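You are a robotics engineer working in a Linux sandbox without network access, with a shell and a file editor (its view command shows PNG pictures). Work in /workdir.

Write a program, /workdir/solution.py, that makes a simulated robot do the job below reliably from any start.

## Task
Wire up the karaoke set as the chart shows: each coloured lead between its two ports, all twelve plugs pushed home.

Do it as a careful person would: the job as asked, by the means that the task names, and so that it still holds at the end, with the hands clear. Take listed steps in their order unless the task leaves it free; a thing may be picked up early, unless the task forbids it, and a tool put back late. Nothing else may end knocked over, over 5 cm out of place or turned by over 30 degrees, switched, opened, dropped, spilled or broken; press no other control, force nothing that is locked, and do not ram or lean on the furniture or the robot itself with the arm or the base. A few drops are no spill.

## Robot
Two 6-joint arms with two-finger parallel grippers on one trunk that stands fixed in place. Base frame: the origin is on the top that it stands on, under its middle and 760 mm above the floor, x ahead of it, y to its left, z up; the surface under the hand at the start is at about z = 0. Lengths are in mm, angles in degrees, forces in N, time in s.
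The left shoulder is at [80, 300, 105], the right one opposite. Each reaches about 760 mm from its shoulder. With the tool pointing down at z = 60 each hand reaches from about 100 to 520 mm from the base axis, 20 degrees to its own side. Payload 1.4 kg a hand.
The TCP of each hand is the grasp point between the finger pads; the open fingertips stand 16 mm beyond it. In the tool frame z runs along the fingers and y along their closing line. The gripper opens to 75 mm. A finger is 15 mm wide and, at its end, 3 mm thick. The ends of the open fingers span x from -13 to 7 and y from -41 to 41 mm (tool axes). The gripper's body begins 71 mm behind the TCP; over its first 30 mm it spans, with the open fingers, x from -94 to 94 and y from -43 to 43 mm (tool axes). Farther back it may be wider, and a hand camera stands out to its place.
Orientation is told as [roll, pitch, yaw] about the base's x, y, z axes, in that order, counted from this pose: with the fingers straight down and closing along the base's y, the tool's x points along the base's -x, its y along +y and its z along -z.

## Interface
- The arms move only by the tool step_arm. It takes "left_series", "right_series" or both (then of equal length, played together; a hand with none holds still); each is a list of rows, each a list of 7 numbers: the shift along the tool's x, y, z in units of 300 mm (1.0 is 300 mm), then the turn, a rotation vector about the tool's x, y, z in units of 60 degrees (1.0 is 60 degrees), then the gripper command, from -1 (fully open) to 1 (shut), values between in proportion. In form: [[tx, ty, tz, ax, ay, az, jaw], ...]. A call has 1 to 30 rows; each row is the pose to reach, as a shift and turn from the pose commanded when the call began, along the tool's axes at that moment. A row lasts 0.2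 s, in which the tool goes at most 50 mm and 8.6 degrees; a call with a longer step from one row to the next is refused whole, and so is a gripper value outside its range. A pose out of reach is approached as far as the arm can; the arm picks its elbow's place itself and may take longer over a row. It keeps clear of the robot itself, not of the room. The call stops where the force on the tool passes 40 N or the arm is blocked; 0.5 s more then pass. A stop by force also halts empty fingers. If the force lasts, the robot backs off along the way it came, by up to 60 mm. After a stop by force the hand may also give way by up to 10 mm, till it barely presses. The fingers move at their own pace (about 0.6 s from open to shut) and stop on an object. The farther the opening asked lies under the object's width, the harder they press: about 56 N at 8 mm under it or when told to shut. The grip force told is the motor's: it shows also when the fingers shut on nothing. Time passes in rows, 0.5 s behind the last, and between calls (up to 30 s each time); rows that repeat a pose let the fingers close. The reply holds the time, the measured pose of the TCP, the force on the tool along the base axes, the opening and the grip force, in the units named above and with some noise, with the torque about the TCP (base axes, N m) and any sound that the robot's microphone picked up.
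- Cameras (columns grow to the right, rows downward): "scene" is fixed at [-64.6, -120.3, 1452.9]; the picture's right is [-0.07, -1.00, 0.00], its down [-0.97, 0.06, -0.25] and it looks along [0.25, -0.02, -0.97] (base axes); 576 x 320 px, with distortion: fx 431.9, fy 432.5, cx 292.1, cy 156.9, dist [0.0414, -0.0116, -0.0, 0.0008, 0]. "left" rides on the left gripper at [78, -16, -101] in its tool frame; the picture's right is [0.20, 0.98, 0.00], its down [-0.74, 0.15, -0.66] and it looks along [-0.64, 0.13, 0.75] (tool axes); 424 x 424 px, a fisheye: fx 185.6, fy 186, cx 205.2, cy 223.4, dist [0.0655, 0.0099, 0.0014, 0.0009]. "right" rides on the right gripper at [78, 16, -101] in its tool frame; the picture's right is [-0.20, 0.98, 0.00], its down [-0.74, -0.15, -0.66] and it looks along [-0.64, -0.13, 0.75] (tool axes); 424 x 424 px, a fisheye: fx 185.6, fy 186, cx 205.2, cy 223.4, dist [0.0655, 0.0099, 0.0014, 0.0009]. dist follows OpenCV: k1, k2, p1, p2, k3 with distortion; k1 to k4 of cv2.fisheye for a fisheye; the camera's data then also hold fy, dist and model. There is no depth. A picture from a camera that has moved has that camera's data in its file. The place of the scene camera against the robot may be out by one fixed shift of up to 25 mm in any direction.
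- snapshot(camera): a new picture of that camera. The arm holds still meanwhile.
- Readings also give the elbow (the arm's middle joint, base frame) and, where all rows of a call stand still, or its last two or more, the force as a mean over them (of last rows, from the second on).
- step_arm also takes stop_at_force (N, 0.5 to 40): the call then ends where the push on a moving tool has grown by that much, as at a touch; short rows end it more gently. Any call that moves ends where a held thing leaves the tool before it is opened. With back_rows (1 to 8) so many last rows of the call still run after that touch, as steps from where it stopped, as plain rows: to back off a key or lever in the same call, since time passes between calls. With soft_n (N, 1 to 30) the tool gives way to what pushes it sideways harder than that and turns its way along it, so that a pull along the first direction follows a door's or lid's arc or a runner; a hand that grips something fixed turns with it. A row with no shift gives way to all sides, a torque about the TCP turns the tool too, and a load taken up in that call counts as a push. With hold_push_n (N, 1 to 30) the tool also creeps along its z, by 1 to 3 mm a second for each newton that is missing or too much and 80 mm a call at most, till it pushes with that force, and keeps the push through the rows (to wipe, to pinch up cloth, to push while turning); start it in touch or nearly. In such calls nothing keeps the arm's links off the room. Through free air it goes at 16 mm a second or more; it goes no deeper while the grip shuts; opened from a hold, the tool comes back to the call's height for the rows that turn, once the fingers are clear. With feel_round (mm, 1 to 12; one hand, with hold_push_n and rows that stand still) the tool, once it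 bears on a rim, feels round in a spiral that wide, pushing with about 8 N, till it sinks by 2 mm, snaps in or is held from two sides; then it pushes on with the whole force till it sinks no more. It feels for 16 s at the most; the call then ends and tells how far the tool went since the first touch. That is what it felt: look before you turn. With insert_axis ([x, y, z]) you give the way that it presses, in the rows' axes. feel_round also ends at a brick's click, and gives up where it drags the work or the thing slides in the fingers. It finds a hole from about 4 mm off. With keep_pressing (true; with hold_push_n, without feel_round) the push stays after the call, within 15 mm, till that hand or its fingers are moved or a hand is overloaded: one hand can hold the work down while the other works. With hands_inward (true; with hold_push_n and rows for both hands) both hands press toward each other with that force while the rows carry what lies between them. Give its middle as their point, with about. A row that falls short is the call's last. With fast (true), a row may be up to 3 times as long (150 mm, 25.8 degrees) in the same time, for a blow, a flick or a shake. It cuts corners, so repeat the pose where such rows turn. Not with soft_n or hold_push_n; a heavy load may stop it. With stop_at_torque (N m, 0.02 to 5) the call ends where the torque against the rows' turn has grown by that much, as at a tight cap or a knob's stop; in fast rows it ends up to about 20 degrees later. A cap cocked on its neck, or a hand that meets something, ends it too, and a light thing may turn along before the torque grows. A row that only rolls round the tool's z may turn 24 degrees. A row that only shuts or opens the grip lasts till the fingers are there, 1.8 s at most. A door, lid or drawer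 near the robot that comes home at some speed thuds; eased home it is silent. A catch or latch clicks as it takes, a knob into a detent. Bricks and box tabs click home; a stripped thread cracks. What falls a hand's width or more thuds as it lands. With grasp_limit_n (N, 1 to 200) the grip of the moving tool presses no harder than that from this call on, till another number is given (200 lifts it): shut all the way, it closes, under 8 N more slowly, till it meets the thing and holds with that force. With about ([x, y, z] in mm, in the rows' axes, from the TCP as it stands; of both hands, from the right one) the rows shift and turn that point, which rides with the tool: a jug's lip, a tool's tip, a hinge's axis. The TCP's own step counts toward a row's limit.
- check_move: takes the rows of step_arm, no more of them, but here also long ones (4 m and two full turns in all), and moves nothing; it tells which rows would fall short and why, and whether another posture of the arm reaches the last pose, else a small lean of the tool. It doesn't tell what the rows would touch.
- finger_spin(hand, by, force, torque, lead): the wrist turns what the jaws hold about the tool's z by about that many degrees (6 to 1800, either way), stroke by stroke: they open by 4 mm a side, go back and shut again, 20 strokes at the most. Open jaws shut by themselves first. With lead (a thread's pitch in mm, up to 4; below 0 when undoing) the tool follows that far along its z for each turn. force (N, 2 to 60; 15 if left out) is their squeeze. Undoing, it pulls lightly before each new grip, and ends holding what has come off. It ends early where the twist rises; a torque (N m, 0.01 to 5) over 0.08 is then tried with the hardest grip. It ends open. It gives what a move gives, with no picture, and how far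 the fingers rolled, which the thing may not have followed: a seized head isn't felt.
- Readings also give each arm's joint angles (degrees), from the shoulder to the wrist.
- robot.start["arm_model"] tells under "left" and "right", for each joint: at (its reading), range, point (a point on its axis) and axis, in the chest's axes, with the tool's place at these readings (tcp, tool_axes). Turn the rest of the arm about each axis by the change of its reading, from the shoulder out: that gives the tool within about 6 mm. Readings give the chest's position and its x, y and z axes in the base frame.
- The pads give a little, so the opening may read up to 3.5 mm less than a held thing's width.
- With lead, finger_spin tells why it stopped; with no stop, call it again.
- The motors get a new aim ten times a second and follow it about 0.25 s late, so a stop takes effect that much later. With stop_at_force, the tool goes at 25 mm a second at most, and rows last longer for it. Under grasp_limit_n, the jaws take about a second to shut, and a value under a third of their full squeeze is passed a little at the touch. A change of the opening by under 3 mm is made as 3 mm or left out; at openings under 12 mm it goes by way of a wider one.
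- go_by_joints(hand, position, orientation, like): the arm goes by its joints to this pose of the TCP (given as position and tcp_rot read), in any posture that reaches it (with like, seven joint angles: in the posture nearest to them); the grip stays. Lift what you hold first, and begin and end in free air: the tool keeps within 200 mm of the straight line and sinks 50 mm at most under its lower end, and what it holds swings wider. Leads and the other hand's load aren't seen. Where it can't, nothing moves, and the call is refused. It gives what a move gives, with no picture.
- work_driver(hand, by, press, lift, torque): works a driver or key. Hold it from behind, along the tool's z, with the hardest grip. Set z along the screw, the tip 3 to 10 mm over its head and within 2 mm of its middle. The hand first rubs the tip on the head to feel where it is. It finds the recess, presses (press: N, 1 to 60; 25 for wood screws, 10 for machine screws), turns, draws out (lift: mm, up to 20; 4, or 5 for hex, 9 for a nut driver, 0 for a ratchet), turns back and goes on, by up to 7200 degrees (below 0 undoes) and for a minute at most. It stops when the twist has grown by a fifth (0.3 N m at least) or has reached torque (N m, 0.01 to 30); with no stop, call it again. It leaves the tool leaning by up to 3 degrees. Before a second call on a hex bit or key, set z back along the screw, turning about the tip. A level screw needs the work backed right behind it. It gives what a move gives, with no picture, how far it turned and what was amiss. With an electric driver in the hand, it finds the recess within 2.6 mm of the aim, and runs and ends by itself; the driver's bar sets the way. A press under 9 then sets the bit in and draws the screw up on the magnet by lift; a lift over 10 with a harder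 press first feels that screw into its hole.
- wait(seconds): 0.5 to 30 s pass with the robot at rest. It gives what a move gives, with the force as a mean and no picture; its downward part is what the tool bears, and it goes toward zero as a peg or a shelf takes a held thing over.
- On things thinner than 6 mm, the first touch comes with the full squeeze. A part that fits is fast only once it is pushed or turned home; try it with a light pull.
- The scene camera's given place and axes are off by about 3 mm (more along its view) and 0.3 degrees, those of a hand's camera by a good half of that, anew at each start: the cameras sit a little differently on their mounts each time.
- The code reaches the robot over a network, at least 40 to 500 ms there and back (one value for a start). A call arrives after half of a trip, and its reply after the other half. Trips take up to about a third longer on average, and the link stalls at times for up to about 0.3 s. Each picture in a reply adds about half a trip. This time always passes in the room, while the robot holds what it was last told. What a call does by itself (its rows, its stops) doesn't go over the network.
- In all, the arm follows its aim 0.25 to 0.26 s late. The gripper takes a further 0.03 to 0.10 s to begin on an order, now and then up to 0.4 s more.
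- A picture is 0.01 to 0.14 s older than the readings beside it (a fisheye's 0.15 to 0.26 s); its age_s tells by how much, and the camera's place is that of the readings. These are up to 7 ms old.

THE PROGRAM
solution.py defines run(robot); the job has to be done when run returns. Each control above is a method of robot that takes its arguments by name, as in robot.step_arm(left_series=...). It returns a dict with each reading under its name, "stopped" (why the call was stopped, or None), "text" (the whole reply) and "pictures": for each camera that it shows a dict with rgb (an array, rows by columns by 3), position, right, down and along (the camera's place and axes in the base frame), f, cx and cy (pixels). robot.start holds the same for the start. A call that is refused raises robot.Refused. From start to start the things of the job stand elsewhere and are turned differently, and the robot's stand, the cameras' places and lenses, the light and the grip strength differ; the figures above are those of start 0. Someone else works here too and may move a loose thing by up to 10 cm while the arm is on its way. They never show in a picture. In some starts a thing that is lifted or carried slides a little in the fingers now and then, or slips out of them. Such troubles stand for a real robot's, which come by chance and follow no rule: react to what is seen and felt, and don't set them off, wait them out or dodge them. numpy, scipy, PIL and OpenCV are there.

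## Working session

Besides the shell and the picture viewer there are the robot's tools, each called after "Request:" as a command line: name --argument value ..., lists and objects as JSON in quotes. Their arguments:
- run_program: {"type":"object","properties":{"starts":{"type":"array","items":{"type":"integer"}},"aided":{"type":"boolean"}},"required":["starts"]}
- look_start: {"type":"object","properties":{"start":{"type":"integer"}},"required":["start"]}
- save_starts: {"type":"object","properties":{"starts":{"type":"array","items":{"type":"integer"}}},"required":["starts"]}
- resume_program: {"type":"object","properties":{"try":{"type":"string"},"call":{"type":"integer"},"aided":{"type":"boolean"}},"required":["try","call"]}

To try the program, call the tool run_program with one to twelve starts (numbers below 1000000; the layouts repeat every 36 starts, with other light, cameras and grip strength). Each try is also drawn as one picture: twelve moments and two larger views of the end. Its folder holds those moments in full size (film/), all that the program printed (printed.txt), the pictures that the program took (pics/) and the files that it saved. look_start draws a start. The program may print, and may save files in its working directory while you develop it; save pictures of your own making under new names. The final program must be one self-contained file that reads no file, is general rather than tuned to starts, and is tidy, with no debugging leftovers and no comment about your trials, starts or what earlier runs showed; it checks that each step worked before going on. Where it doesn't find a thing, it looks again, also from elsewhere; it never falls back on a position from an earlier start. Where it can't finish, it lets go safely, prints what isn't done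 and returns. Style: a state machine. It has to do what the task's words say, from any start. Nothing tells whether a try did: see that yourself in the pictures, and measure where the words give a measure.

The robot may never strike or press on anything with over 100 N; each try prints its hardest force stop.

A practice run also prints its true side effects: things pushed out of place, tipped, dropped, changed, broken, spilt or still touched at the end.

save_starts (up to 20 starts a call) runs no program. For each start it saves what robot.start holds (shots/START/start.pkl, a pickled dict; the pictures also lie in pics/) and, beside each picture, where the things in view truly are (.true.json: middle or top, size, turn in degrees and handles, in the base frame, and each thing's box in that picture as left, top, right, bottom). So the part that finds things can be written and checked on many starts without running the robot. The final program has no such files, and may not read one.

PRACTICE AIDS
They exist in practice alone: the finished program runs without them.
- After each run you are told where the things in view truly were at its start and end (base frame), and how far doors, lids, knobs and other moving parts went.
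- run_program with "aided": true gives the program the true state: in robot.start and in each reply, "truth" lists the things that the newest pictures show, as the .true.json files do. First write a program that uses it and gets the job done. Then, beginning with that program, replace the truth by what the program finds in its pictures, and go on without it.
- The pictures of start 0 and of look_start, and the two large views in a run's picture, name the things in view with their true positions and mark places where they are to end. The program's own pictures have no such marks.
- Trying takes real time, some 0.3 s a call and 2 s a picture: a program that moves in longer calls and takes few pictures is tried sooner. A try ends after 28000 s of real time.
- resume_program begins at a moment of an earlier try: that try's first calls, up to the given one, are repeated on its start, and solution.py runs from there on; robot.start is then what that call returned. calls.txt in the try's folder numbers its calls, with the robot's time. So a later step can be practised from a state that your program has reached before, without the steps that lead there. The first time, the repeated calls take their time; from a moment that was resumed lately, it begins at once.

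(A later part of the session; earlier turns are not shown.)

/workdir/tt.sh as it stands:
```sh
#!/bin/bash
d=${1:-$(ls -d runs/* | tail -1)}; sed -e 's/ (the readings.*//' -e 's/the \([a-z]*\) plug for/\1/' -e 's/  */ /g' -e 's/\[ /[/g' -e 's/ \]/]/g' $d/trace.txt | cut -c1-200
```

```bash
cd /workdir; ls; ./tt.sh runs/054_start41 | wc -l; ./tt.sh runs/054_start41 | sed -n 380,540p | cut -c1-220
```

```text
ba18.pkl
boxes.pkl
build.sh
cam.py
chk.py
col.py
data.py
dev.py
devlog.py
dv.py
e1.py
e2.py
e3.py
e4.py
e5.py
e6.py
e7.py
e8.py
e9.py
ed.py
fitfont.py
h3.py
kin.py
m18.py
mk.sh
mm.py
mont.py
o1.txt
o2.txt
obs_005_start18.pkl
obs_005_start25.pkl
obs_005_start9.pkl
old
open_left.npy
open_right.npy
ortho.py
ov.py
p1.pkl
p2.pkl
pics
pitch.pkl
pu.sh
q.py
runs
rv.py
sharp.py
shots
sol.py
solution.py
src
st.py
st032.pkl
start0
t1.py
t10.py
t11.py
t12.py
t13.py
t14.py
t15.py
t16.py
t17.py
t18.py
t19.py
t2.py
t20.py
t21.py
t22.py
t23.py
t24.py
t25.py
t26.py
t27.py
t28.py
t29.py
t3.py
t30.py
t31.py
t32.py
t33.py
t34.py
t35.py
t36.py
t37.py
t38.py
t39.py
t4.py
t40.py
t41.py
t42.py
t43.py
t5.py
t50.py
t51.py
t52.py
t53.py
t54.py
t55.py
t56.py
t57.py
t58.py
t59.py
t6.py
t60.py
t7.py
t8.py
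t9.py
tex.pkl
tex.py
tm.py
ts.sh
tt.sh
up.py
v
vis0.py
x1.py
x2.py
x3.py
xarm.py
xd2.py
xdo.py
xh.py
xlib.py
552
 867 seen 25.7 miss 0.8 [440.6 237.4 -1.3] True
 868 ! None snap []
 868 T6.0 > -28.9 side -0.2 up -0.8 f [-4. 1. -4.]
 869 T6.0 > -29.8 side -0.7 up -0.5 f [-8. 0. -1.]
 872 VERIFY blue LEFT IN left
 876 measure IN True 0.0 seen -1.7 sharp 0.14 True [437.1 238.9 -2.4]
 878 VERIFY blue MIXER OUT L right
 882 measure OUT L True 0.0 seen -0.6 sharp 0.23 True [354.4 -140.4 2.]
 882 measure MIC 1 True 0.0 seen 0.4 sharp 0.10 True [354.4 -140.4 2.]
 884 VERIFY yellow MICS A left
 888 measure A True 0.0 seen -1.3 sharp 0.16 True [423.6 75.6 1.9]
 888 measure B True 0.0 seen 0.1 sharp 0.13 True [423.6 75.6 1.9]
 890 VERIFY green MIXER MIC 2 right
 894 measure MIC 2 True 0.0 seen 1.1 sharp 0.14 True [355.2 -140.7 2.]
 894 measure MUSIC L True 0.0 seen -0.6 sharp 0.22 True [355.2 -140.7 2.]
 894 VERIFY purple MUSIC L right
 898 measure L True 0.0 seen 0.4 sharp 0.15 True [445.3 -360.2 -0.7]
 898 measure R True 0.0 seen -1.0 sharp 0.13 True [445.3 -360.2 -0.7]
 898 VERIFY red MIXER MUSIC R right
 902 measure MUSIC R True 9.5 seen 9.5 sharp 0.09 False [355. -141.5 2.1]
 902 measure OUT R True 0.0 seen 1.1 sharp 0.11 True [355. -141.5 2.1]
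 902 REGRIP red MIXER MUSIC R right
 909 hold [17.1 0.7 -11.6 -1.9 0.] 10.3 f [-2. -1. 1.]
 911 gap -4.3 side -1.3 up -1.3 box [358.1 -140.4 30. 1.9] held [0.7 -9.8 -2. -0.] f [-2. -1. 1.]
 911 PUSH red MIXER MUSIC R right
 912 T6.0 > -5.3 side -1.7 up -3.0 f [-5. 2. 2.]
 913 seen 4.4 miss 3.0 [359.4 -140.5 1.6] True
 914 T7.0 > -4.6 side -1.9 up -2.4 f [-8. 2. 3.]
 915 seen 4.4 miss 2.8 [359.6 -140. 1.5] True
 916 T8.0 > -4.6 side -1.4 up -2.6 f [-9. 2. 4.]
 917 seen 4.4 miss 2.8 [359.8 -139.8 1.5] True
 918 T9.0 > -4.6 side -1.3 up -2.4 f [-9. 2. 3.]
 919 seen 4.4 miss 2.6 [360. -140. 1.5] True
 920 T10.0 > -4.8 side -1.5 up -2.7 f [-10. 1. 2.]
 921 seen 4.8 miss 2.8 [360. -139.8 1.5] True
 924 VERIFY red MIXER MUSIC R right
 928 note MIXER True [360. -139.8 31.7 1.5] [356.2 -142.7 29.9 0. -0.5 1.9]
 928 measure MUSIC R True 3.0 seen 3.0 sharp 0.08 False [356.2 -142.7 1.9]
 928 measure MUSIC L True 0.0 seen -1.8 sharp 0.22 True [356.2 -142.7 1.9]
 928 measure OUT R True 0.0 seen -0.3 sharp 0.12 True [356.2 -142.7 1.9]
 928 REGRIP red MIXER MUSIC R right
 935 hold [14.9 0.7 -13.3 -2.3 0.] 10.9 f [-1. 0. 2.]
 937 gap -10.6 side -0.0 up -6.7 box [358.3 -140.2 29.9 1.9] held [0.8 -6.5 -2.3 -0.] f [-1. 0. 2.]
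 937 PUSH red MIXER MUSIC R right
 938 T6.0 > -11.6 side -0.1 up -7.6 f [-8. 2. 2.]
 939 seen 10.5 miss 7.1 [359.7 -140.3 1.6] True
 940 T7.0 > -10.8 side -0.4 up -7.1 f [-8. 1. 3.]
 941 seen 10.8 miss 6.9 [359.7 -140.2 1.6] True
 942 T8.0 > -11.0 side -0.4 up -6.7 f [-9. 3. 3.]
 943 seen 10.8 miss 6.5 [359.9 -140.2 1.5] True
 944 T9.0 > -10.8 side -0.6 up -6.7 f [-9. 2. 4.]
 945 seen 10.6 miss 6.6 [360.1 -140.2 1.5] True
 946 T10.0 > -10.7 side -0.7 up -6.7 f [-10. 2. 3.]
 947 seen 10.3 miss 6.5 [360.5 -140. 1.5] True
 950 VERIFY red MIXER MUSIC R right
 954 note MIXER True [360.5 -140. 31.8 1.5] [356.2 -142.7 29.9 -0.1 -0.5 1.9]
 954 measure MUSIC R True 2.5 seen 2.5 sharp 0.10 False [356.2 -142.7 1.9]
 954 measure MUSIC L True 0.0 seen -2.2 sharp 0.24 True [356.2 -142.7 1.9]
 954 measure OUT R True 0.0 seen 0.9 sharp 0.11 True [356.2 -142.7 1.9]
 954 REGRIP red MIXER MUSIC R right
 961 hold [16.2 0.8 -12.4 -2.2 0.] 11.3 f [1. 0. 2.]
 962 gap -11.0 side -0.5 up -4.6 box [358.6 -140.1 29.8 2.] held [0.5 -7.8 -2.2 -0.] f [1. 0. 2.]
 962 PUSH red MIXER MUSIC R right
 963 T6.0 > -12.4 side -0.1 up -6.1 f [-4. 2. 4.]
 964 seen 11.6 miss 5.4 [359.7 -140.4 1.7] True
 965 T7.0 > -11.8 side -0.4 up -5.3 f [-4. 3. 1.]
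 966 seen 11.8 miss 5.2 [359.8 -140.4 1.7] True
 967 T8.0 > -11.9 side -0.5 up -5.1 f [-8. 1. 3.]
 968 seen 11.7 miss 4.7 [360.1 -139.9 1.6] True
 969 T9.0 > -11.8 side -0.0 up -4.8 f [-10. 2. 4.]
 970 seen 11.7 miss 4.7 [360.2 -139.9 1.6] True
 971 T10.0 > -11.9 side -0.1 up -4.3 f [-11. 3. 3.]
 972 seen 11.6 miss 4.4 [360.5 -139.8 1.6] True
 975 VERIFY red MIXER MUSIC R right
 979 note MIXER True [360.5 -139.8 31.6 1.6] [356.4 -142.6 30.2 -0.1 -0.4 2.]
 979 measure MUSIC R True 1.7 seen 1.7 sharp 0.13 False [356.4 -142.6 2.]
 979 measure MUSIC L True 0.0 seen -1.5 sharp 0.25 True [356.4 -142.6 2.]
 979 measure OUT R True 0.0 seen 0.9 sharp 0.12 True [356.4 -142.6 2.]
 979 REGRIP red MIXER MUSIC R right
 986 hold [16.5 0.5 -11.5 -1.9 0.] 10.9 f [0. 1. 0.]
 988 gap -11.9 side 0.5 up -3.6 box [358.8 -140. 29.9 2.1] held [0.4 -7.5 -1.9 0.] f [0. 1. 0.]
 988 PUSH red MIXER MUSIC R right
 989 T6.0 > -12.9 side 0.4 up -4.5 f [-8. 2. 2.]
 990 seen 12.1 miss 4.0 [360. -140.4 1.7] True
 991 T7.0 > -12.3 side -0.2 up -4.2 f [-8. 1. 1.]
 992 seen 12.2 miss 4.0 [360.2 -140.3 1.7] True
 993 T8.0 > -12.4 side -0.1 up -4.0 f [-8. 2. 2.]
 994 seen 12.2 miss 3.8 [360.5 -140.2 1.7] True
 995 T9.0 > -12.3 side -0.1 up -4.1 f [-10. 1. 3.]
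 996 seen 12.1 miss 4.0 [360.6 -140.3 1.7] True
 997 T10.0 > -12.3 side -0.3 up -3.9 f [-10. 2. 2.]
 998 seen 12.1 miss 3.9 [360.8 -140. 1.6] True
1001 VERIFY red MIXER MUSIC R right
1005 note MIXER True [360.8 -140. 31.6 1.6] [356.6 -142.6 30.2 -0.1 -0.4 2.]
1005 measure MUSIC R False 1.9 seen 11.3 sharp 0.02 False [356.6 -142.6 2.]
1009 measure MUSIC R True 1.8 seen 1.8 sharp 0.10 False [355.5 -141.3 2.2]
1009 measure MUSIC L True 0.0 seen -1.4 sharp 0.25 True [355.5 -141.3 2.2]
1009 measure OUT R True 0.0 seen 1.2 sharp 0.10 True [355.5 -141.3 2.2]
1009 REGRIP red MIXER MUSIC R right
1016 hold [15.6 0.4 -12.9 -2.3 0.] 10.9 f [0. -0. 0.]
1017 gap -11.8 side -0.1 up -3.4 box [358.8 -140.4 29.5 2.1] held [0.4 -9.6 -2.3 0.] f [0. -0. 0.]
1017 PUSH red MIXER MUSIC R right
1018 T6.0 > -13.0 side -0.1 up -4.4 f [-5. 2. 2.]
1019 seen 12.0 miss 3.3 [360. -140.3 1.8] True
1020 T7.0 > -12.2 side -0.2 up -3.4 f [-6. 1. 2.]
1021 seen 11.8 miss 3.3 [360.4 -140.4 1.7] True
1022 T8.0 > -12.0 side -0.2 up -3.4 f [-7. 1. 2.]
1023 seen 12.0 miss 3.3 [360.5 -140.3 1.7] True
1024 T9.0 > -12.2 side -0.6 up -3.7 f [-11. 3. 5.]
1025 seen 12.0 miss 3.6 [360.7 -140.2 1.7] True
1026 T10.0 > -12.2 side -0.4 up -3.7 f [-10. 2. 2.]
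1027 seen 12.1 miss 3.5 [360.8 -140.2 1.7] True
1030 VERIFY red MIXER MUSIC R right
1034 measure MUSIC R True 2.4 seen 2.4 sharp 0.10 False [356.8 -142.5 2.1]
1034 measure MUSIC L True 0.0 seen -0.7 sharp 0.27 True [356.8 -142.5 2.1]
1034 measure OUT R True 0.0 seen 0.8 sharp 0.10 True [356.8 -142.5 2.1]
1034 REGRIP red MIXER MUSIC R right
1041 hold [16.4 0.4 -11.5 -2. 0.] 10.9 f [-1. -0. -1.]
1042 gap -11.0 side -0.1 up -3.3 box [359.2 -140.3 29.9 2.1] held [0.6 -8.1 -2. 0.] f [-1. -0. -1.]
1042 PUSH red MIXER MUSIC R right
1043 T6.0 > -11.9 side -0.2 up -4.4 f [-6. 2. 2.]
1044 seen 11.1 miss 3.9 [360.3 -140.5 1.8] True
1045 T7.0 > -11.2 side -0.8 up -3.8 f [-8. 2. 4.]
1046 seen 11.0 miss 3.8 [360.6 -140.3 1.7] True
1047 T8.0 > -11.2 side -0.5 up -4.1 f [-7. 2. 3.]
1048 seen 11.1 miss 3.7 [360.7 -140.2 1.8] True
1049 T9.0 > -11.3 side -0.6 up -4.0 f [-10. 1. 4.]
1050 seen 11.0 miss 3.7 [360.9 -140.1 1.7] True
1051 T10.0 > -11.2 side -0.5 up -3.8 f [-10. 2. 3.]
1052 seen 11.1 miss 3.7 [361.1 -140.2 1.7] True
1055 VERIFY red MIXER MUSIC R right
1059 note MIXER True [361.1 -140.2 31.8 1.7] [356.9 -142.9 30. -0.1 -0.4 2.1]
1059 measure MUSIC R True 1.5 seen 1.5 sharp 0.13 False [356.9 -142.9 2.1]
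1059 measure MUSIC L True 0.0 seen -0.0 sharp 0.23 True [356.9 -142.9 2.1]
1059 measure OUT R True 0.0 seen 0.0 sharp 0.12 True [356.9 -142.9 2.1]
1059 REGRIP red MIXER MUSIC R right
1066 hold [17.6 0.6 -10.9 -1.7 0.] 10.9 f [0. 0. 0.]
1067 gap -12.2 side -0.0 up -0.4 box [359.1 -140.4 29.8 2.2] held [0.7 -9.9 -2.8 -0.] f [0. 0. 0.]
1067 PUSH red MIXER MUSIC R right
1068 T6.0 > -13.2 side -0.1 up -2.2 f [-6. 1. 3.]
1069 seen 12.2 miss 1.5 [360.5 -140.4 1.8] True
1070 T7.0 > -12.4 side -0.3 up -1.6 f [-9. 2. 4.]
1071 seen 12.3 miss 1.4 [360.6 -140.5 1.8] True
1072 T8.0 > -12.5 side -0.5 up -1.6 f [-11. 2. 4.]
1073 seen 12.1 miss 1.3 [361. -140.1 1.8] True
1074 T9.0 > -12.4 side -0.4 up -1.3 f [-12. 2. 4.]
1075 seen 12.3 miss 1.5 [361.2 -140.1 1.8] True
1076 T10.0 > -12.5 side -0.4 up -1.4 f [-11. 2. 4.]
1077 seen 12.3 miss 1.3 [361.4 -140.1 1.8] True
1080 VERIFY red MIXER MUSIC R right
1084 note MIXER True [361.4 -140.1 31.6 1.8] [356.8 -142.8 30.1 -0.2 0.1 2.1]
1084 measure MUSIC R True 0.0 seen -0.2 sharp 0.13 False [356.8 -142.8 2.1]
1084 measure MUSIC L True 0.0 seen -1.6 sharp 0.25 True [356.8 -142.8 2.1]
1084 measure OUT R True 0.0 seen 1.2 sharp 0.12 True [356.8 -142.8 2.1]
1084 VERIFY blue MIXER OUT L right
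1088 measure OUT L True 0.0 seen 0.4 sharp 0.26 True [355.4 -140.6 2.3]
1088 measure MIC 1 True 0.0 seen -0.9 sharp 0.11 True [355.4 -140.6 2.3]
1090 VERIFY blue LEFT IN left
1094 measure IN True 0.0 seen 0.1 sharp 0.14 True [437. 237.3 -2.4]
1094 VERIFY yellow MICS A left
1098 measure A True 0.0 seen -1.1 sharp 0.15 True [423.6 75.9 2.2]
```

```bash
cd /workdir; cat src/70_job.py
```

```text
# ---------------------------------------------------------------- the job

# Each lead's port on the mixer, then its other box and its port there.
CHART = {"blue": ("OUT L", "LEFT", "IN"), "yellow": ("MIC 1", "MICS", "A"), "green": ("MIC 2", "MICS", "B"),
         "purple": ("MUSIC L", "MUSIC", "L"), "red": ("MUSIC R", "MUSIC", "R"), "orange": ("OUT R", "RIGHT", "IN")}
PLUGGING_TILTS = (46, 42, 39)  # how far the hand leans back over the cord
# Ways to fit before a port, the best first: the hand's clearance, its twist to either side and the most that it leans aside.
FITS = [(4, 15, 20), (4, 10, 20), (4, 10, 35), (1, 10, 35), (1, 5, 35), (-3, 5, 35), (-8, 5, 45)]
AMPLE_FIT = (7, 10, 20)
SHIFTING_GRASPS = [(tilt, behind) for behind in (0, 7, 13, -7) for tilt in (20, 0, 10, 33, 46, -15, -30)]
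# Spots to lay a plug at, roomy ones first: the step between them, their clearance and how far the cord may turn the plug.
SPOTS = [(15, 22, 25), (5, 8, 5)]
PLUGGING_GRASP = 8.0  # how far behind the middle of its body a plug is held to be plugged in
LEAST_PUSH, FIRST_PUSH, MOST_PUSH = 4.0, 6.0, 10.0  # a box slides under 6 to 15 N
MOST_PLAY, MOST_MISS = 4.5, 9.0  # how far off its port a pin in the hole can seem to be, when set on and when pushed
SPARE_REACH = 10.0  # by how much a grasp has to be in reach
OPEN = 25.0  # an opening that passes over a plug's body
HOVER, STANDOFF = 45.0, 14.0
TOUCH = 5.0  # how far under the table top the fingertips aim, so as to rest on it
SEARCH = [(0, 0), (0, 0), (0, 1.6), (0, -1.6), (1.4, 0), (-1.4, 0), (0, 3.2), (0, -3.2)]  # aside and up from a port
MOST_SHIFT, MOST_SWING = 41.0, 26.0  # how far a box may be pushed and turned to make room
MOST_SLIDE = 45.0  # how far from its place it may get while plugs are pushed in
HOME_GAP = 4.0  # the widest gap that a picture may show at a plug that is home
MOST_TURNS, MOST_NUDGES = 10, 12


class Socket:
    """A port and how far its plug has got. The gap is that between panel and plug, None while the port is empty."""

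    def __init__(self, colour, box, label):
        self.colour, self.box, self.label = colour, box, label
        self.gap, self.home, self.checked = None, False, False
        self.turns = self.troubles = self.misses = 0
        self.spots = []  # where its plug has been laid on the way

    def __str__(self):
        return f"the {self.colour} plug for {self.box.name} {self.label}"

    @property
    def port(self):
        return self.box.port(self.label)

    @property
    def way(self):
        return heading(self.box.yaw)

    @property
    def left(self):
        return heading(self.box.yaw + 90)

    def plug_at(self, gap):
        return Plug(self.colour, [*(self.port - (gap + BODY_LENGTH / 2) * self.way), 0, self.box.yaw])

    def measure(self, view, others):
        """Reads the gap off a picture that the box was tracked in. Tells whether the picture settles it."""
        trials = [self.plug_at(gap) for gap in np.arange(0, self.plug_at(0).pin + 1, 2)]
        plug = max(trials, key=lambda trial: trial.likeness(view))
        if trials[0].sample(view, self.box.screened(view, others), [-30, -16, 0, 16], [0]).any():
            return False
        if plug.likeness(view) < 0.25:
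            self.gap, self.home = None, False
            return True
        ridge = [plug.middle + plug.radius * UP + aside * self.left for aside in (-1.5, 0, 1.5)]
        front, sharpness = plug.colour_end(view, ridge, self.way, np.arange(6, 26, 0.25))
        if sharpness < 0.08:
            return False
        gap = (self.port - plug.middle) @ self.way - front
        self.home &= gap < HOME_GAP
        self.gap = 0.0 if self.home else max(gap, 0.0)
        return True


class Wiring:
    """The state machine. Each state is a method that returns the next one."""

    def __init__(self, robot):
        self.robot, self.arms = robot, [Arm(robot, "left"), Arm(robot, "right")]
        self.views, self.sightings = [], []  # the pictures of the survey, and the boxes in them
        self.boxes, self.first_seen, self.sockets, self.loose = {}, {}, [], []
        self.surveys = self.searches = self.nudges = 0
        self.arm = self.socket = self.plug = self.held = None  # what is in work
        self.sweep = self.spot = None  # another cord's move that the plug first has to give way to, and where it is to lie
        self.tilt = self.roll = self.swing = self.behind = 0  # how it is held and twisted
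        self.farther = 0.0  # how much farther off the panel has felt than it looks
        self.touch = 0.0  # how deep behind the panel the tip seemed to be when it was set on

    def run(self):
        state = self.survey
        while state:
            try:
                state = state()
            except (Trouble, self.robot.Refused) as trouble:
                print(f"While at '{state.__name__}': {trouble}")
                state = {self.recover: self.finish, self.finish: None}.get(state, self.recover)

    # ---- states that look and decide

    def survey(self):
        """Looks along the row with both hands for the boxes."""
        self.surveys += 1

        def look_from(arm, y):
            yaw = (0, 15, -15)[self.surveys % 3 - 1]
            for x, z, tilt in ((290, 200, 44), (280, 140, 18))[:1 if y < 0 else 2]:
                arm.move((np.array([x, y * arm.outward, z]), tool_axes(tilt, yaw)))
                self.look_for_boxes(arm)

        for arm in self.arms:
            arm.move(self.parking(arm))
            arm.grip(OPEN)
        for arm in self.arms:
            for y in (300, 130, -20):
                look_from(arm, y)
            arm.move(self.parking(arm))
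        middles = [box.pose[1] for _, box in self.sightings if box.name == "MIXER"]
        for arm, y in product(self.arms, (450, 600)):
            if not middles or y < np.median(middles) * arm.outward + 500:
                look_from(arm, y)
        return self.peer if self.unseen() and agreed(self.sightings) else self.take_stock

    def peer(self):
        """Looks into the gaps in the row for a box that stands half hidden behind another."""
        self.boxes = calibrate(self.arms, agreed(self.sightings))
        row = sorted(self.boxes.values(), key=lambda box: box.pose[1])
        for aside, (right, left) in product((0, 45, -45), zip(row, row[1:])):
            low, high = right.pose[1] + right.panel.half_width, left.pose[1] - left.panel.half_width
            if self.unseen() and high - low > 120:
                y, z = (low + high) / 2 + aside, PORT_HEIGHT + max(PANELS[name].top for name in self.unseen()) + 55
                self.use(self.arms[int(y < 0)])
                self.travel(*[(np.array([x, y, z]), tool_axes(44, aside / 3)) for x in (420, 360, LANE)])
                self.look_for_boxes(self.arm)
        self.use(None)
        return self.take_stock

    def take_stock(self):
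        """Calibrates the arms by the boxes, and notes the ports and the loose plugs."""
        if self.unseen():
            raise Trouble(f"{' and '.join(self.unseen())} not found")
        self.boxes = calibrate(self.arms, agreed(self.sightings))
        self.first_seen = {name: Block.of_box(box) for name, box in self.boxes.items()}
        self.sockets = [Socket(colour, self.boxes[name], label) for colour, (on_mixer, other, on_other) in CHART.items()
                        for name, label in (("MIXER", on_mixer), (other, on_other))]
        for view in self.views:
            view.shift(*view.arm.chain.forward(view.joints)[:2])
            self.note_plugs(view)
        return self.choose

    def choose(self):
        """Picks the next plug. Those for the mixer lie closest together and have to cross, so they come first."""
        self.sweep = self.spot = None
        waiting = [socket for socket in self.sockets if not socket.home and socket.turns < MOST_TURNS]
        started = [socket for socket in waiting if socket.gap is not None]
        pairs = {socket: plug for socket, plug in self.pairs().items() if socket in waiting}
        if started:
            return self.take_on(started[0], None, self.verify)
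        if len(pairs) == len(waiting):
            self.searches = 0
        elif self.searches < (2 if pairs else 5):
            return self.search
        if not pairs:
            unchecked = [socket for socket in self.sockets if socket.home and not socket.checked]
            return self.take_on(unchecked[0], None, self.verify) if unchecked else self.finish
        for socket in pairs:
            if self.nudges < MOST_NUDGES and self.stroke_for(socket.box) and not self.stances_at(socket, FITS[:2]):
                return self.take_on(socket, None, self.make_room)
        blockers = {socket: self.blockers(socket, pairs) for socket in pairs}

        def rank(socket):
            off_centre = abs(socket.port[1] - self.boxes["MIXER"].pose[1])
            outer = socket.box.name != "MIXER"
            return socket.troubles // 2, outer, bool(blockers[socket]), off_centre if outer else -off_centre

        socket = min(pairs, key=rank)
        if blockers[socket]:
            self.sweep = pairs[socket], socket.plug_at(0), PLUG_SPACING * len(blockers[socket])
            socket = blockers[socket][-1]
        return self.take_on(socket, pairs[socket], self.locate)

    def search(self):
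        """Looks over the table in front of the row until every loose plug is known."""
        self.searches += 1
        pairs = self.pairs()
        ports = [socket.port[1] for socket in self.sockets if socket.gap is None and socket not in pairs]
        places = np.linspace(self.boxes["RIGHT"].pose[1] - 120, self.boxes["LEFT"].pose[1] + 120, 7 + self.searches)
        for y in sorted(places, key=lambda y: abs(y - ports[0])):
            if len(self.loose) < sum(socket.gap is None for socket in self.sockets):
                self.use(self.arms[int(y < 0)])
                self.look_down_on(np.array([280 + 55 * (self.searches % 2), y, 0]))
        return self.choose

    def make_room(self):
        """Turns a box that stands half behind its neighbour, by pushing one end of its front, until the hand fits."""
        arm, socket, box = self.arm, self.socket, self.socket.box
        self.nudges += 1
        self.look_at_port()
        stroke = self.stroke_for(box)
        if not stroke or self.nudges > MOST_NUDGES or self.stances_at(socket, [AMPLE_FIT]):
            return self.choose
        blocker = min(self.others(box), key=lambda other: Block.of_box(other).distance(socket.plug_at(30).middle[None]))
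        side = math.copysign(1, (blocker.pose[:3] - box.pose[:3]) @ socket.left)
        axes = tool_axes(52, side * max(side * box.yaw, 5))
        course, fingertips = heading(box.yaw - 20 * side), axes @ [-1, 0, 18]

        def place(beyond):
            return box.place([side * (box.panel.half_width - 17), 8]) + beyond * course

        arm.grip(0)
        self.travel((place(-20) - fingertips + 15 * UP, axes))
        self.track_box(arm.look())
        arm.move((place(-3) - fingertips, axes), exact=True)
        force, correction = 3.0, np.zeros(3)
        for share in (0.2, 0.3, 0.4, 0.5, 0.6, 0.7, 0.8, 0.9, 1, 1):
            goal = place(share * stroke)
            arm.press([(goal + correction - fingertips, axes)], force * socket.way, goal, wiggle=True)
            lack = goal - fingertips - arm.position
            force = np.clip(force + 0.15 * lack @ socket.way, 0, 14)
            correction += 0.5 * (lack - (lack @ socket.way) * socket.way)
        arm.move((place(-20) - fingertips, axes), (place(-20) - fingertips + 15 * UP, axes))
        box.pose += [*(0.7 * stroke * heading(box.yaw - 45 * side)), 0, 0, side * stroke / 2.7]
        return self.make_room

    def locate(self):
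        """Finds the plug anew from above and settles how to hold it: to plug it in, or first to lay it elsewhere."""
        view = self.look_down_on(self.plug.middle)
        expected, self.plug = self.plug, self.pairs().get(self.socket)
        if self.plug is expected and not (expected.track(view, 8) and expected.likeness(view) > 0.4):
            self.loose.remove(expected)
            return self.choose
        if self.plug is None or np.linalg.norm(self.plug.middle - expected.middle) > 60:
            return self.choose
        awkward = self.sweep or self.socket.troubles // 2 > len(self.socket.spots)
        if not awkward and self.plan_plugging(SPARE_REACH):
            return self.pick
        if any(self.plan_shift(view, *kind) for kind in SPOTS) or self.plan_plugging(SPARE_REACH / 4):
            return self.pick
        raise Trouble(f"the hand cannot take {self.socket} where it lies")

    def verify(self):
        """Looks at a port from above to see how far its plug is in, and at the plugs beside it."""
        socket, others = self.socket, self.others(self.socket.box)
        socket.checked = True
        for aside in (0, 35, -35, 70, -70):
            view = self.look_at_port(aside)
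            if socket.measure(view, others):
                break
        for other in self.sockets:
            if other.home and not other.checked and other.box is socket.box and np.linalg.norm(other.port - socket.port) < 70:
                other.checked = other.measure(view, others)
        if socket.gap is None:
            raise Trouble(f"{socket} is not in its port")
        return self.choose if socket.home or socket.turns >= MOST_TURNS else self.regrip

    # ---- states that handle a plug

    def pick(self):
        arm, plug, tilt = self.arm, self.plug, self.tilt

        def pose(height):
            return raised(grasp_pose(plug, tilt, self.behind), height)

        self.travel(pose(HOVER))
        view = arm.look()
        plug.covariance = plug.covariance + np.diag([0, 0, 1.5, 5, 0]) ** 2
        if not plug.track(view, 8) and plug.likeness(view) < 0.2:
            raise Trouble(f"{self.socket} is no longer where it was")
        if plug.dip > 1 and self.can_grasp(plug, tilt - plug.dip, self.behind):
            tilt -= plug.dip
        arm.move(pose(15), exact=True)
        plug.track(arm.look(), 4)
        arm.move(pose(-TOUCH), pace=4)
        self.loose.remove(plug)
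        self.take_hold(plug)
        arm.move(pose(12))
        return self.lay_down if self.spot else self.carry

    def lay_down(self):
        """Lays the held plug on the table, at the spot chosen for it or else where it came from."""
        spot = self.spot or self.plug
        pose = grasp_pose(spot, self.tilt, self.behind)
        self.travel(raised(pose, HOVER))
        self.arm.move(raised(pose, -TOUCH / 2), pace=7)
        self.let_go()
        self.loose.append(spot)
        return self.choose

    def carry(self):
        """Brings the plug before its port, making sure on the way that the box still stands there."""
        (x, y, _), axes = self.plugging_pose(STANDOFF + 45)
        viewpoints = [(np.array([max(x, LANE - 5), y + aside, 130]), axes) for aside in (0, 50, -50)]
        box = self.socket.box
        if len(box.panel.ports) > 1 and np.linalg.norm(self.socket.port - self.plug.middle) < 200 and abs(self.plug.yaw - box.yaw) < 35:
< truncated lines 292-399 >
...e else 'not pushed home'}.")
        if not self.sockets:
            print("Not done: no lead is plugged in.")
        if self.arm:
            self.let_go()
            self.travel(self.parking(self.arm))

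    # ---- what is where

    def look_for_boxes(self, arm):
        view = arm.look()
        self.views.append(view)
        self.sightings += [(view, box) for box in find_boxes(view, list(PANELS))]

    def unseen(self):
        return sorted(set(PANELS) - {box.name for _, box in agreed(self.sightings)})

    def note_plugs(self, view):
        """Brings the list of loose plugs up to date with a picture."""
        found = find_plugs(view)
        loose = []
        for colour in COLOURS:
            seated = [socket.plug_at(socket.gap).middle - view.eye for socket in self.sockets
                      if socket.colour == colour and socket.gap is not None]
            new = [plug for plug in found if plug.colour == colour and all(
                np.linalg.norm(np.cross(unit(plug.middle - view.eye), sight)) > 15 for sight in seated)]
            old = [plug for plug in self.loose if plug.colour == colour and not self.is_gone(plug, view)
                   and all(np.linalg.norm(plug.middle - other.middle) > 20 for other in new)]
            old.sort(key=lambda plug: -np.linalg.norm(plug.middle - view.eye))
            loose += (new + old)[:2 - len(seated)]
        self.loose = loose

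    @staticmethod
    def is_gone(plug, view):
        near = np.linalg.norm(plug.middle - view.eye) < 300
        return near and not plug.sample(view, view.hidden, [-30, 0, 30], [0]).any() and not np.any(
            plug.sample(view, view.colour, [-8, 0, 8], [-6, 0, 6]) == plug.label)

    def note_box(self, box, view, least_shift=0.0):
        """Looks for a box in a picture, at its old place first, and notes where it stands. Tells whether it shows."""
        seen = fit_box(Box(box.name, box.pose, box.yaw), view, self.others(box))
        if seen is None or (np.linalg.norm(seen.pose[:2] - box.pose[:2]) > 10 and max(seen.share, seen.title_likeness(view)) < 0.75):
            seen = next(iter(find_boxes(view, [box.name])), None)
        if seen is None or np.linalg.norm(seen.pose[:2] - box.pose[:2]) > 130:
            return False
        if np.linalg.norm(seen.pose[:2] - box.pose[:2]) >= least_shift:
            vars(box).update(vars(seen))
        return True

    def track_box(self, view):
        """Follows the box in work from close by. Tells whether it shows."""
        box = self.socket.box
        if box.track(view, 4, self.others(box)):
            return True
        box.covariance = box.covariance + np.diag([3.0, 3, 3, 1, 1, 4]) ** 2
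        return any(box.track(view, reach, self.others(box)) for reach in (4, 16))

    def others(self, box):
        return [other for other in self.boxes.values() if other is not box]

    def pairs(self):
        """The loose plug for each empty socket, matched from left to right."""
        pairs = {}
        for colour in COLOURS:
            plugs = sorted((plug for plug in self.loose if plug.colour == colour), key=lambda plug: plug.middle[1])
            empty = sorted((socket for socket in self.sockets if socket.colour == colour and socket.gap is None),
                           key=lambda socket: socket.port[1])
            if len(plugs) < len(empty):
                empty = [min(empty, key=lambda socket: np.linalg.norm(socket.port - plug.middle)) for plug in plugs]
            pairs.update(zip(empty, plugs))
        return pairs

    def blocks(self, socket):
        """What a hand has to keep clear of while it works for a socket."""
        return [Block.of_box(box) for box in self.boxes.values()] + [
            Block.of_plug(other.plug_at(other.gap)) for other in self.sockets if other.gap is not None and other is not socket]

    # ---- planning

    def take_on(self, socket, plug, state):
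        self.socket, self.plug = socket, plug
        socket.turns += 1
        self.use(self.arm_for(socket, plug))
        return state

    def arm_for(self, socket, plug=None):
        y = (socket.port - 300 * socket.way)[1] + (plug.middle[1] if plug else 0)
        return self.arms[int(y < 0)]

    def strayed(self, box):
        """How far a box has been shifted and turned since it was first seen."""
        first, now = self.first_seen[box.name], Block.of_box(box)
        return np.linalg.norm(now.middle - first.middle), np.linalg.norm(turn_of(now.axes @ first.axes.T))

    def stroke_for(self, box):
        """How far one end of a box may be pushed next, so that it stays near where it stood; 0 if not at all."""
        shift, swing = self.strayed(box)
        stroke = min(24, 1.6 * (MOST_SHIFT - shift), 2.6 * (MOST_SWING - swing))
        return stroke if stroke > 4 else 0

    def stances_at(self, socket, fits=FITS):
        """The tilts at which the hand fits before a port, each with the least roll and the twist, by the first fit that leaves any."""
        arm, plug, blocks = self.arm_for(socket), socket.plug_at(0), self.blocks(socket) + [TABLE]

        @cache
        def room(tilt, roll, opening, gap):
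            poses = [rolled(grasp_pose(at, tilt, PLUGGING_GRASP), at, roll) for at in (plug, socket.plug_at(gap))]
            return clearance(hand_shape(arm, opening), poses, blocks)

        stances = {}
        for margin, swing, most_roll in fits:
            for roll, tilt in product(sorted(range(-most_roll, most_roll + 1, 5), key=abs), PLUGGING_TILTS):
                if tilt not in stances and room(tilt, roll, OPEN, plug.pin + STANDOFF) > margin and all(
                        room(tilt, end, 2 * plug.radius, plug.pin - 5) > margin for end in (roll - swing, roll + swing)):
                    stances[tilt] = tilt, roll, swing
            if stances:
                break
        return list(stances.values())

    def fitting_stances(self):
        stances = self.stances_at(self.socket)
        if not stances:
            raise Trouble(f"the hand has no room to push {self.socket} in")
        return stances

    @staticmethod
    def blockers(socket, pairs):
        """The sockets whose plugs have to give way before a cord can be drawn to a port, the nearest first."""
        plug = pairs[socket]
        others = sorted((other for other in pairs if other is not socket and len(other.spots) + other.troubles // 2 < 2),
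                        key=lambda other: np.linalg.norm(pairs[other].middle - plug.middle))
        row = []
        for other in others:
            if intrusion(pairs[other], plug, socket.plug_at(0), CORD_MARGIN + 0.9 * PLUG_SPACING * len(row)):
                row.append(other)
        return row

    def can_grasp(self, plug, tilt, behind, spare=SPARE_REACH):
        pose = grasp_pose(plug, tilt, behind)
        poses = [raised(pose, height) for height in (HOVER, HOVER / 2, 0)]
        return clearance(hand_shape(self.arm, OPEN), poses, self.blocks(self.socket)) > 4 and self.arm.can_take(poses, spare)

    def plan_plugging(self, spare):
        """Settles on a grasp that fits both where the plug lies and before its port. Tells whether there is one."""
        self.behind = PLUGGING_GRASP
        for self.tilt, self.roll, self.swing in self.fitting_stances():
            if self.can_grasp(self.plug, self.tilt, self.behind, spare):
                return True
        return False

    def plan_shift(self, view, step, room, spring):
        """Settles on a bare spot, out of the other cords' way, from which the plug can be plugged in, and on a grasp to
        move it there by. Tells whether there is one."""
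        plug, socket, blocks = self.plug, self.socket, self.blocks(self.socket)
        others = {other: loose for other, loose in self.pairs().items() if other is not socket}
        mate = next(other for other in self.sockets if other.colour == socket.colour and other is not socket)
        far_end = others[mate].middle if mate in others else mate.port
        leash = max(np.linalg.norm(far_end - end) for end in (plug.middle, socket.port)) + 30

        def cost(spot):
            in_the_way = intrusion(spot, *self.sweep) if self.sweep else 0
            crossed = sum(intrusion(loose, plug, spot) > 0 or (loose.middle[1] < plug.middle[1]) != (loose.middle[1] < spot.middle[1])
                          for loose in others.values())
            tried = sum(np.linalg.norm(spot.middle - before) < 40 for before in socket.spots)
            return (np.linalg.norm(spot.middle - plug.middle) + 1.1 * np.linalg.norm(spot.middle - socket.port)
                    + 6 * in_the_way + 400 * crossed + 120 * tried + 2500 * clutter(view, spot, (-40, 40), 24))

        spots = [Plug(plug.colour, [x, plug.middle[1] + dy, plug.radius, 0, 0])
                 for x, dy in product(range(250, 391, step), range(-180, 181, 12))]
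        spots = [spot for spot in spots if np.linalg.norm(spot.middle - far_end) < leash
                 and min(block.distance(np.array([spot.middle, spot.tip])) for block in blocks) > room]
        grasps = list(islice((grasp for grasp in SHIFTING_GRASPS if self.can_grasp(plug, *grasp)), 3))
        for spot in sorted(spots, key=cost)[:120] if grasps else []:
            sprung = (Plug(plug.colour, [*spot.middle, 0, yaw]) for yaw in (0, spring, -spring))
            if all(self.can_grasp(lying, PLUGGING_TILTS[0], PLUGGING_GRASP + spring / 3) for lying in sprung):
                for self.tilt, self.behind in grasps:
                    if self.can_grasp(spot, self.tilt, self.behind):
                        self.spot = spot
                        socket.spots.append(spot.middle)
                        return True
        return False

    def plugging_pose(self, gap, offset=0.0):
        """The tool's pose that holds the pin's tip so far before the port."""
        way = self.socket.way
        return self.held.tool_pose(self.socket.port + offset + (self.farther - gap) * way, way, self.roll)

    @staticmethod
    def parking(arm):
        return np.array([290, 300 * arm.outward, 200]), tool_axes(44, 0)

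    # ---- moving and sensing

    def use(self, arm):
        if self.arm not in (None, arm):
            self.travel(self.parking(self.arm))
        self.arm = arm

    def travel(self, *goals, exact=False):
        """Takes the working hand to the first of some poses that it can reach, clear of the boxes and the trunk."""
        arm, blocks = self.arm, self.blocks(self.socket)
        shape = hand_shape(arm, arm.opening, self.held)
        for allowed, goal in product((0, -4), goals):
            for way in routes((arm.position, arm.axes), goal):
                if route_margin(shape, way, blocks) >= allowed and arm.can_follow(*way[1:]):
                    return arm.move(*way[1:], exact=exact)
        raise Trouble(f"no clear way for the {arm.side} hand to {np.round(goals[0][0])}")

    def look_down_on(self, place):
        self.travel(*[(np.array([np.clip(place[0] - 5, 270, 330), place[1], z]), tool_axes(tilt, 0))
                      for z, tilt in ((135, 10), (120, 22), (115, 34))])
        view = self.arm.look()
        for box in self.boxes.values():
            if box.is_in_plain_view(view):
                self.note_box(box, view, least_shift=10)
        self.note_plugs(view)
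        return view

    def look_at_port(self, aside=0):
        socket = self.socket
        self.arm.grip(OPEN)
        x, y, _ = socket.port - 60 * socket.way + aside * socket.left
        return self.find_box([(np.array([max(x - back, 285), y + further, 115]), tool_axes(tilt, socket.box.yaw))
                              for back, further, tilt in ((0, 0, 25), (0, 60, 25), (0, -60, 25), (60, 0, 36))])

    def find_box(self, viewpoints):
        """Looks from one pose after another until the box in work shows. Returns that picture."""
        for tried in range(len(viewpoints)):
            self.travel(*viewpoints[tried:])
            view = self.arm.look()
            if self.note_box(self.socket.box, view):
                return view
        raise Trouble(f"{self.socket.box.name} is not in sight")

    def take_hold(self, plug):
        self.arm.grip(0)
        self.held, self.farther = HeldPlug(plug, self.arm.position, self.arm.axes, self.arm.grip_middle), 0.0
        for socket in self.sockets:
            socket.checked = False
        self.check_hold()

    def twist(self, tip, force):
        """Turns the held plug to and fro about its axis, its tip at a place and under a push."""
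        way, sides = self.socket.way, [0, *[1, -1] * (45 // self.swing), 0]
        self.arm.press([self.held.tool_pose(tip, way, self.roll + self.swing * side) for side in sides], force * way, tip)

    def draw_back(self):
        """Draws the pin gently away from the panel. Tells whether it came; if not, it sits in its hole."""
        socket = self.socket
        line = self.tip() - self.depth() * socket.way
        for _ in range(2):
            self.twist(line - STANDOFF * socket.way, 0)
            self.track_box(self.arm.look())
            if self.depth() < -STANDOFF / 2:
                socket.gap = None
                return True
        socket.gap = np.clip(self.held.pin - self.depth(), 0, self.held.pin)
        return False

    def let_go(self):
        arm = self.arm
        if self.held:
            arm.move((arm.position, arm.axes))
        arm.grip(OPEN)
        self.held = None
        if arm.position[2] < 60:
            arm.move(raised((arm.position, arm.axes), 62 - arm.position[2]))

    def check_hold(self):
        if abs(self.arm.opening - (2 * self.held.radius - 1.3)) > 1.8:
            raise Trouble(f"the fingers do not hold {self.socket} by its body")

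    def tip(self):
        return self.held.in_room(self.held.tip, self.arm.position, self.arm.axes)

    def depth(self):
        """How far behind the panel the pin's tip is."""
        return (self.tip() - self.socket.port) @ self.socket.way - self.farther

    def miss(self):
        """The way along the panel from the pin's tip to the port."""
        to_port, way = self.socket.port - self.tip(), self.socket.way
        return to_port - (to_port @ way) * way

    def sight(self):
        """Takes a picture of the port and the held plug, and corrects the places of both.

        Other cords may cover the plug. Its last known place will do if it was seen lately or has been picked up anew."""
        self.check_hold()
        for reach in (4, 6):
            view = self.arm.look()
            box_shows = self.track_box(view)
            if self.held.track(view, reach) and box_shows:
                self.arm.grip_middle = self.held.pose[1]
                return
        if not box_shows or not (self.held.sightings or self.socket.troubles):
            raise Trouble(f"{self.socket} and its port are not both in sight")


def run(robot):
    Wiring(robot).run()
```

```bash
cd /workdir; sed -n 285,402p src/70_job.py
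```

```text
    def carry(self):
        """Brings the plug before its port, making sure on the way that the box still stands there."""
        (x, y, _), axes = self.plugging_pose(STANDOFF + 45)
        viewpoints = [(np.array([max(x, LANE - 5), y + aside, 130]), axes) for aside in (0, 50, -50)]
        box = self.socket.box
        if len(box.panel.ports) > 1 and np.linalg.norm(self.socket.port - self.plug.middle) < 200 and abs(self.plug.yaw - box.yaw) < 35:
            viewpoints.insert(0, raised((self.arm.position, self.arm.axes), 30))
        self.find_box(viewpoints)
        self.check_hold()
        self.travel(raised(self.plugging_pose(STANDOFF), 20))
        self.sight()
        return self.enter

    def enter(self):
        """Lines the pin up with the port by sight and sets it on with a light push."""
        arm, socket = self.arm, self.socket
        aside, up = SEARCH[socket.misses % len(SEARCH)]
        offset = aside * socket.left + up * UP
        for gap in (8, 5, 5):
            arm.move(self.plugging_pose(gap, offset), exact=True)
            self.sight()
            if gap < 8 and np.linalg.norm(self.miss() + offset) < 1.5:
                break
        arm.move(self.plugging_pose(-2.5, offset), pace=8, exact=True)
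        for force in (2, 3.5):
            self.sight()
            if force > 2 and np.linalg.norm(self.miss() + offset) > MOST_PLAY:
                return self.back_off
            self.touch = max(self.depth(), 1)
            arm.press([self.plugging_pose(-self.touch, offset)], force * socket.way, self.tip(), wiggle=True)
        return self.push

    def regrip(self):
        """Takes hold again of a plug that is only part of the way in."""
        arm, socket = self.arm, self.socket
        socket.turns += 1
        self.tilt, self.roll, self.swing = self.fitting_stances()[0]

        def pose(height):
            plug = socket.plug_at(socket.gap)
            return raised(rolled(grasp_pose(plug, self.tilt, PLUGGING_GRASP), plug, self.roll), height)

        self.travel(pose(32), exact=True)
        for height in (16, 1):
            self.track_box(arm.look())
            arm.move(pose(height), exact=True)
        self.take_hold(socket.plug_at(socket.gap))
        self.sight()
        return self.push

    def push(self):
        """Pushes the plug home while twisting it to and fro, which takes less force than would slide the box."""
        arm, socket, way = self.arm, self.socket, self.socket.way
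        regripped, snaps, force = socket.gap is not None, arm.snaps, FIRST_PUSH
        line, depths, stands = self.tip(), [self.depth()], [socket.port @ way]
        leeway = np.clip(MOST_SLIDE - self.strayed(socket.box)[0], 4, 12)
        while len(depths) < 20 and depths[-1] < self.held.pin + 6:
            self.twist(line + ((self.tip() - line) @ way + 1) * way, force)
            if arm.snaps > snaps:
                self.twist(self.tip() + way, min(force, FIRST_PUSH))
                socket.gap, socket.home = 0.0, True
                break
            self.check_hold()
            self.track_box(arm.look())
            depths.append(self.depth())
            stands.append(socket.port @ way)
            if np.linalg.norm(self.miss()) > MOST_MISS:
                return self.back_off
            if socket.gap is not None or depths[-1] > self.touch + 5:
                socket.gap = max(self.held.pin - depths[-1], 0)
            stuck = len(depths) > 4 and depths[-1] < depths[-4] + 1
            if stands[-1] > stands[0] + leeway or (stuck and force == MOST_PUSH):
                socket.home = stuck and regripped and socket.gap < 1
                break
            if socket.gap is None and len(depths) > 3:
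                break
            stalls, slides = depths[-1] < depths[-2] + 1.2, stands[-1] > stands[-2] + 1.5
            force = np.clip(force + stalls - slides, LEAST_PUSH, MOST_PUSH)
        if socket.gap is None:
            return self.back_off
        self.let_go()
        return self.verify

    def back_off(self):
        """Takes a pin that seems to have missed its hole back for another try, noting where the panel stopped it."""
        self.socket.misses += 1
        if self.socket.misses % 4 == 0:
            raise Trouble(f"{self.socket} did not find its hole")
        stop = self.depth() - 1.5
        if not self.draw_back():
            return self.push
        self.farther, self.held.sightings = np.clip(self.farther + stop, -12, 12), 0
        self.sight()
        return self.enter

    def recover(self):
        """Frees the hand after a step that failed, laying down what it holds."""
        arm, socket = self.arm, self.socket
        if socket is None:
            return self.choose if self.sockets else self.survey if self.surveys < 3 else self.finish
        socket.troubles += 1
        if self.held and socket.gap is None and arm.opening > self.held.radius:
            try:
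                if np.linalg.norm(self.miss()) > 15 or self.depth() < -STANDOFF / 2 or self.draw_back():
                    return self.lay_down()
            except Trouble as trouble:
                print(f"While laying a plug down: {trouble}")
        self.let_go()
        return self.choose

    def finish(self):
        for socket in self.sockets:
            if not socket.home:
                print(f"Not done: {socket} is {'not plugged in' if socket.gap is None else 'not pushed home'}.")
        if not self.sockets:
            print("Not done: no lead is plugged in.")
        if self.arm:
```

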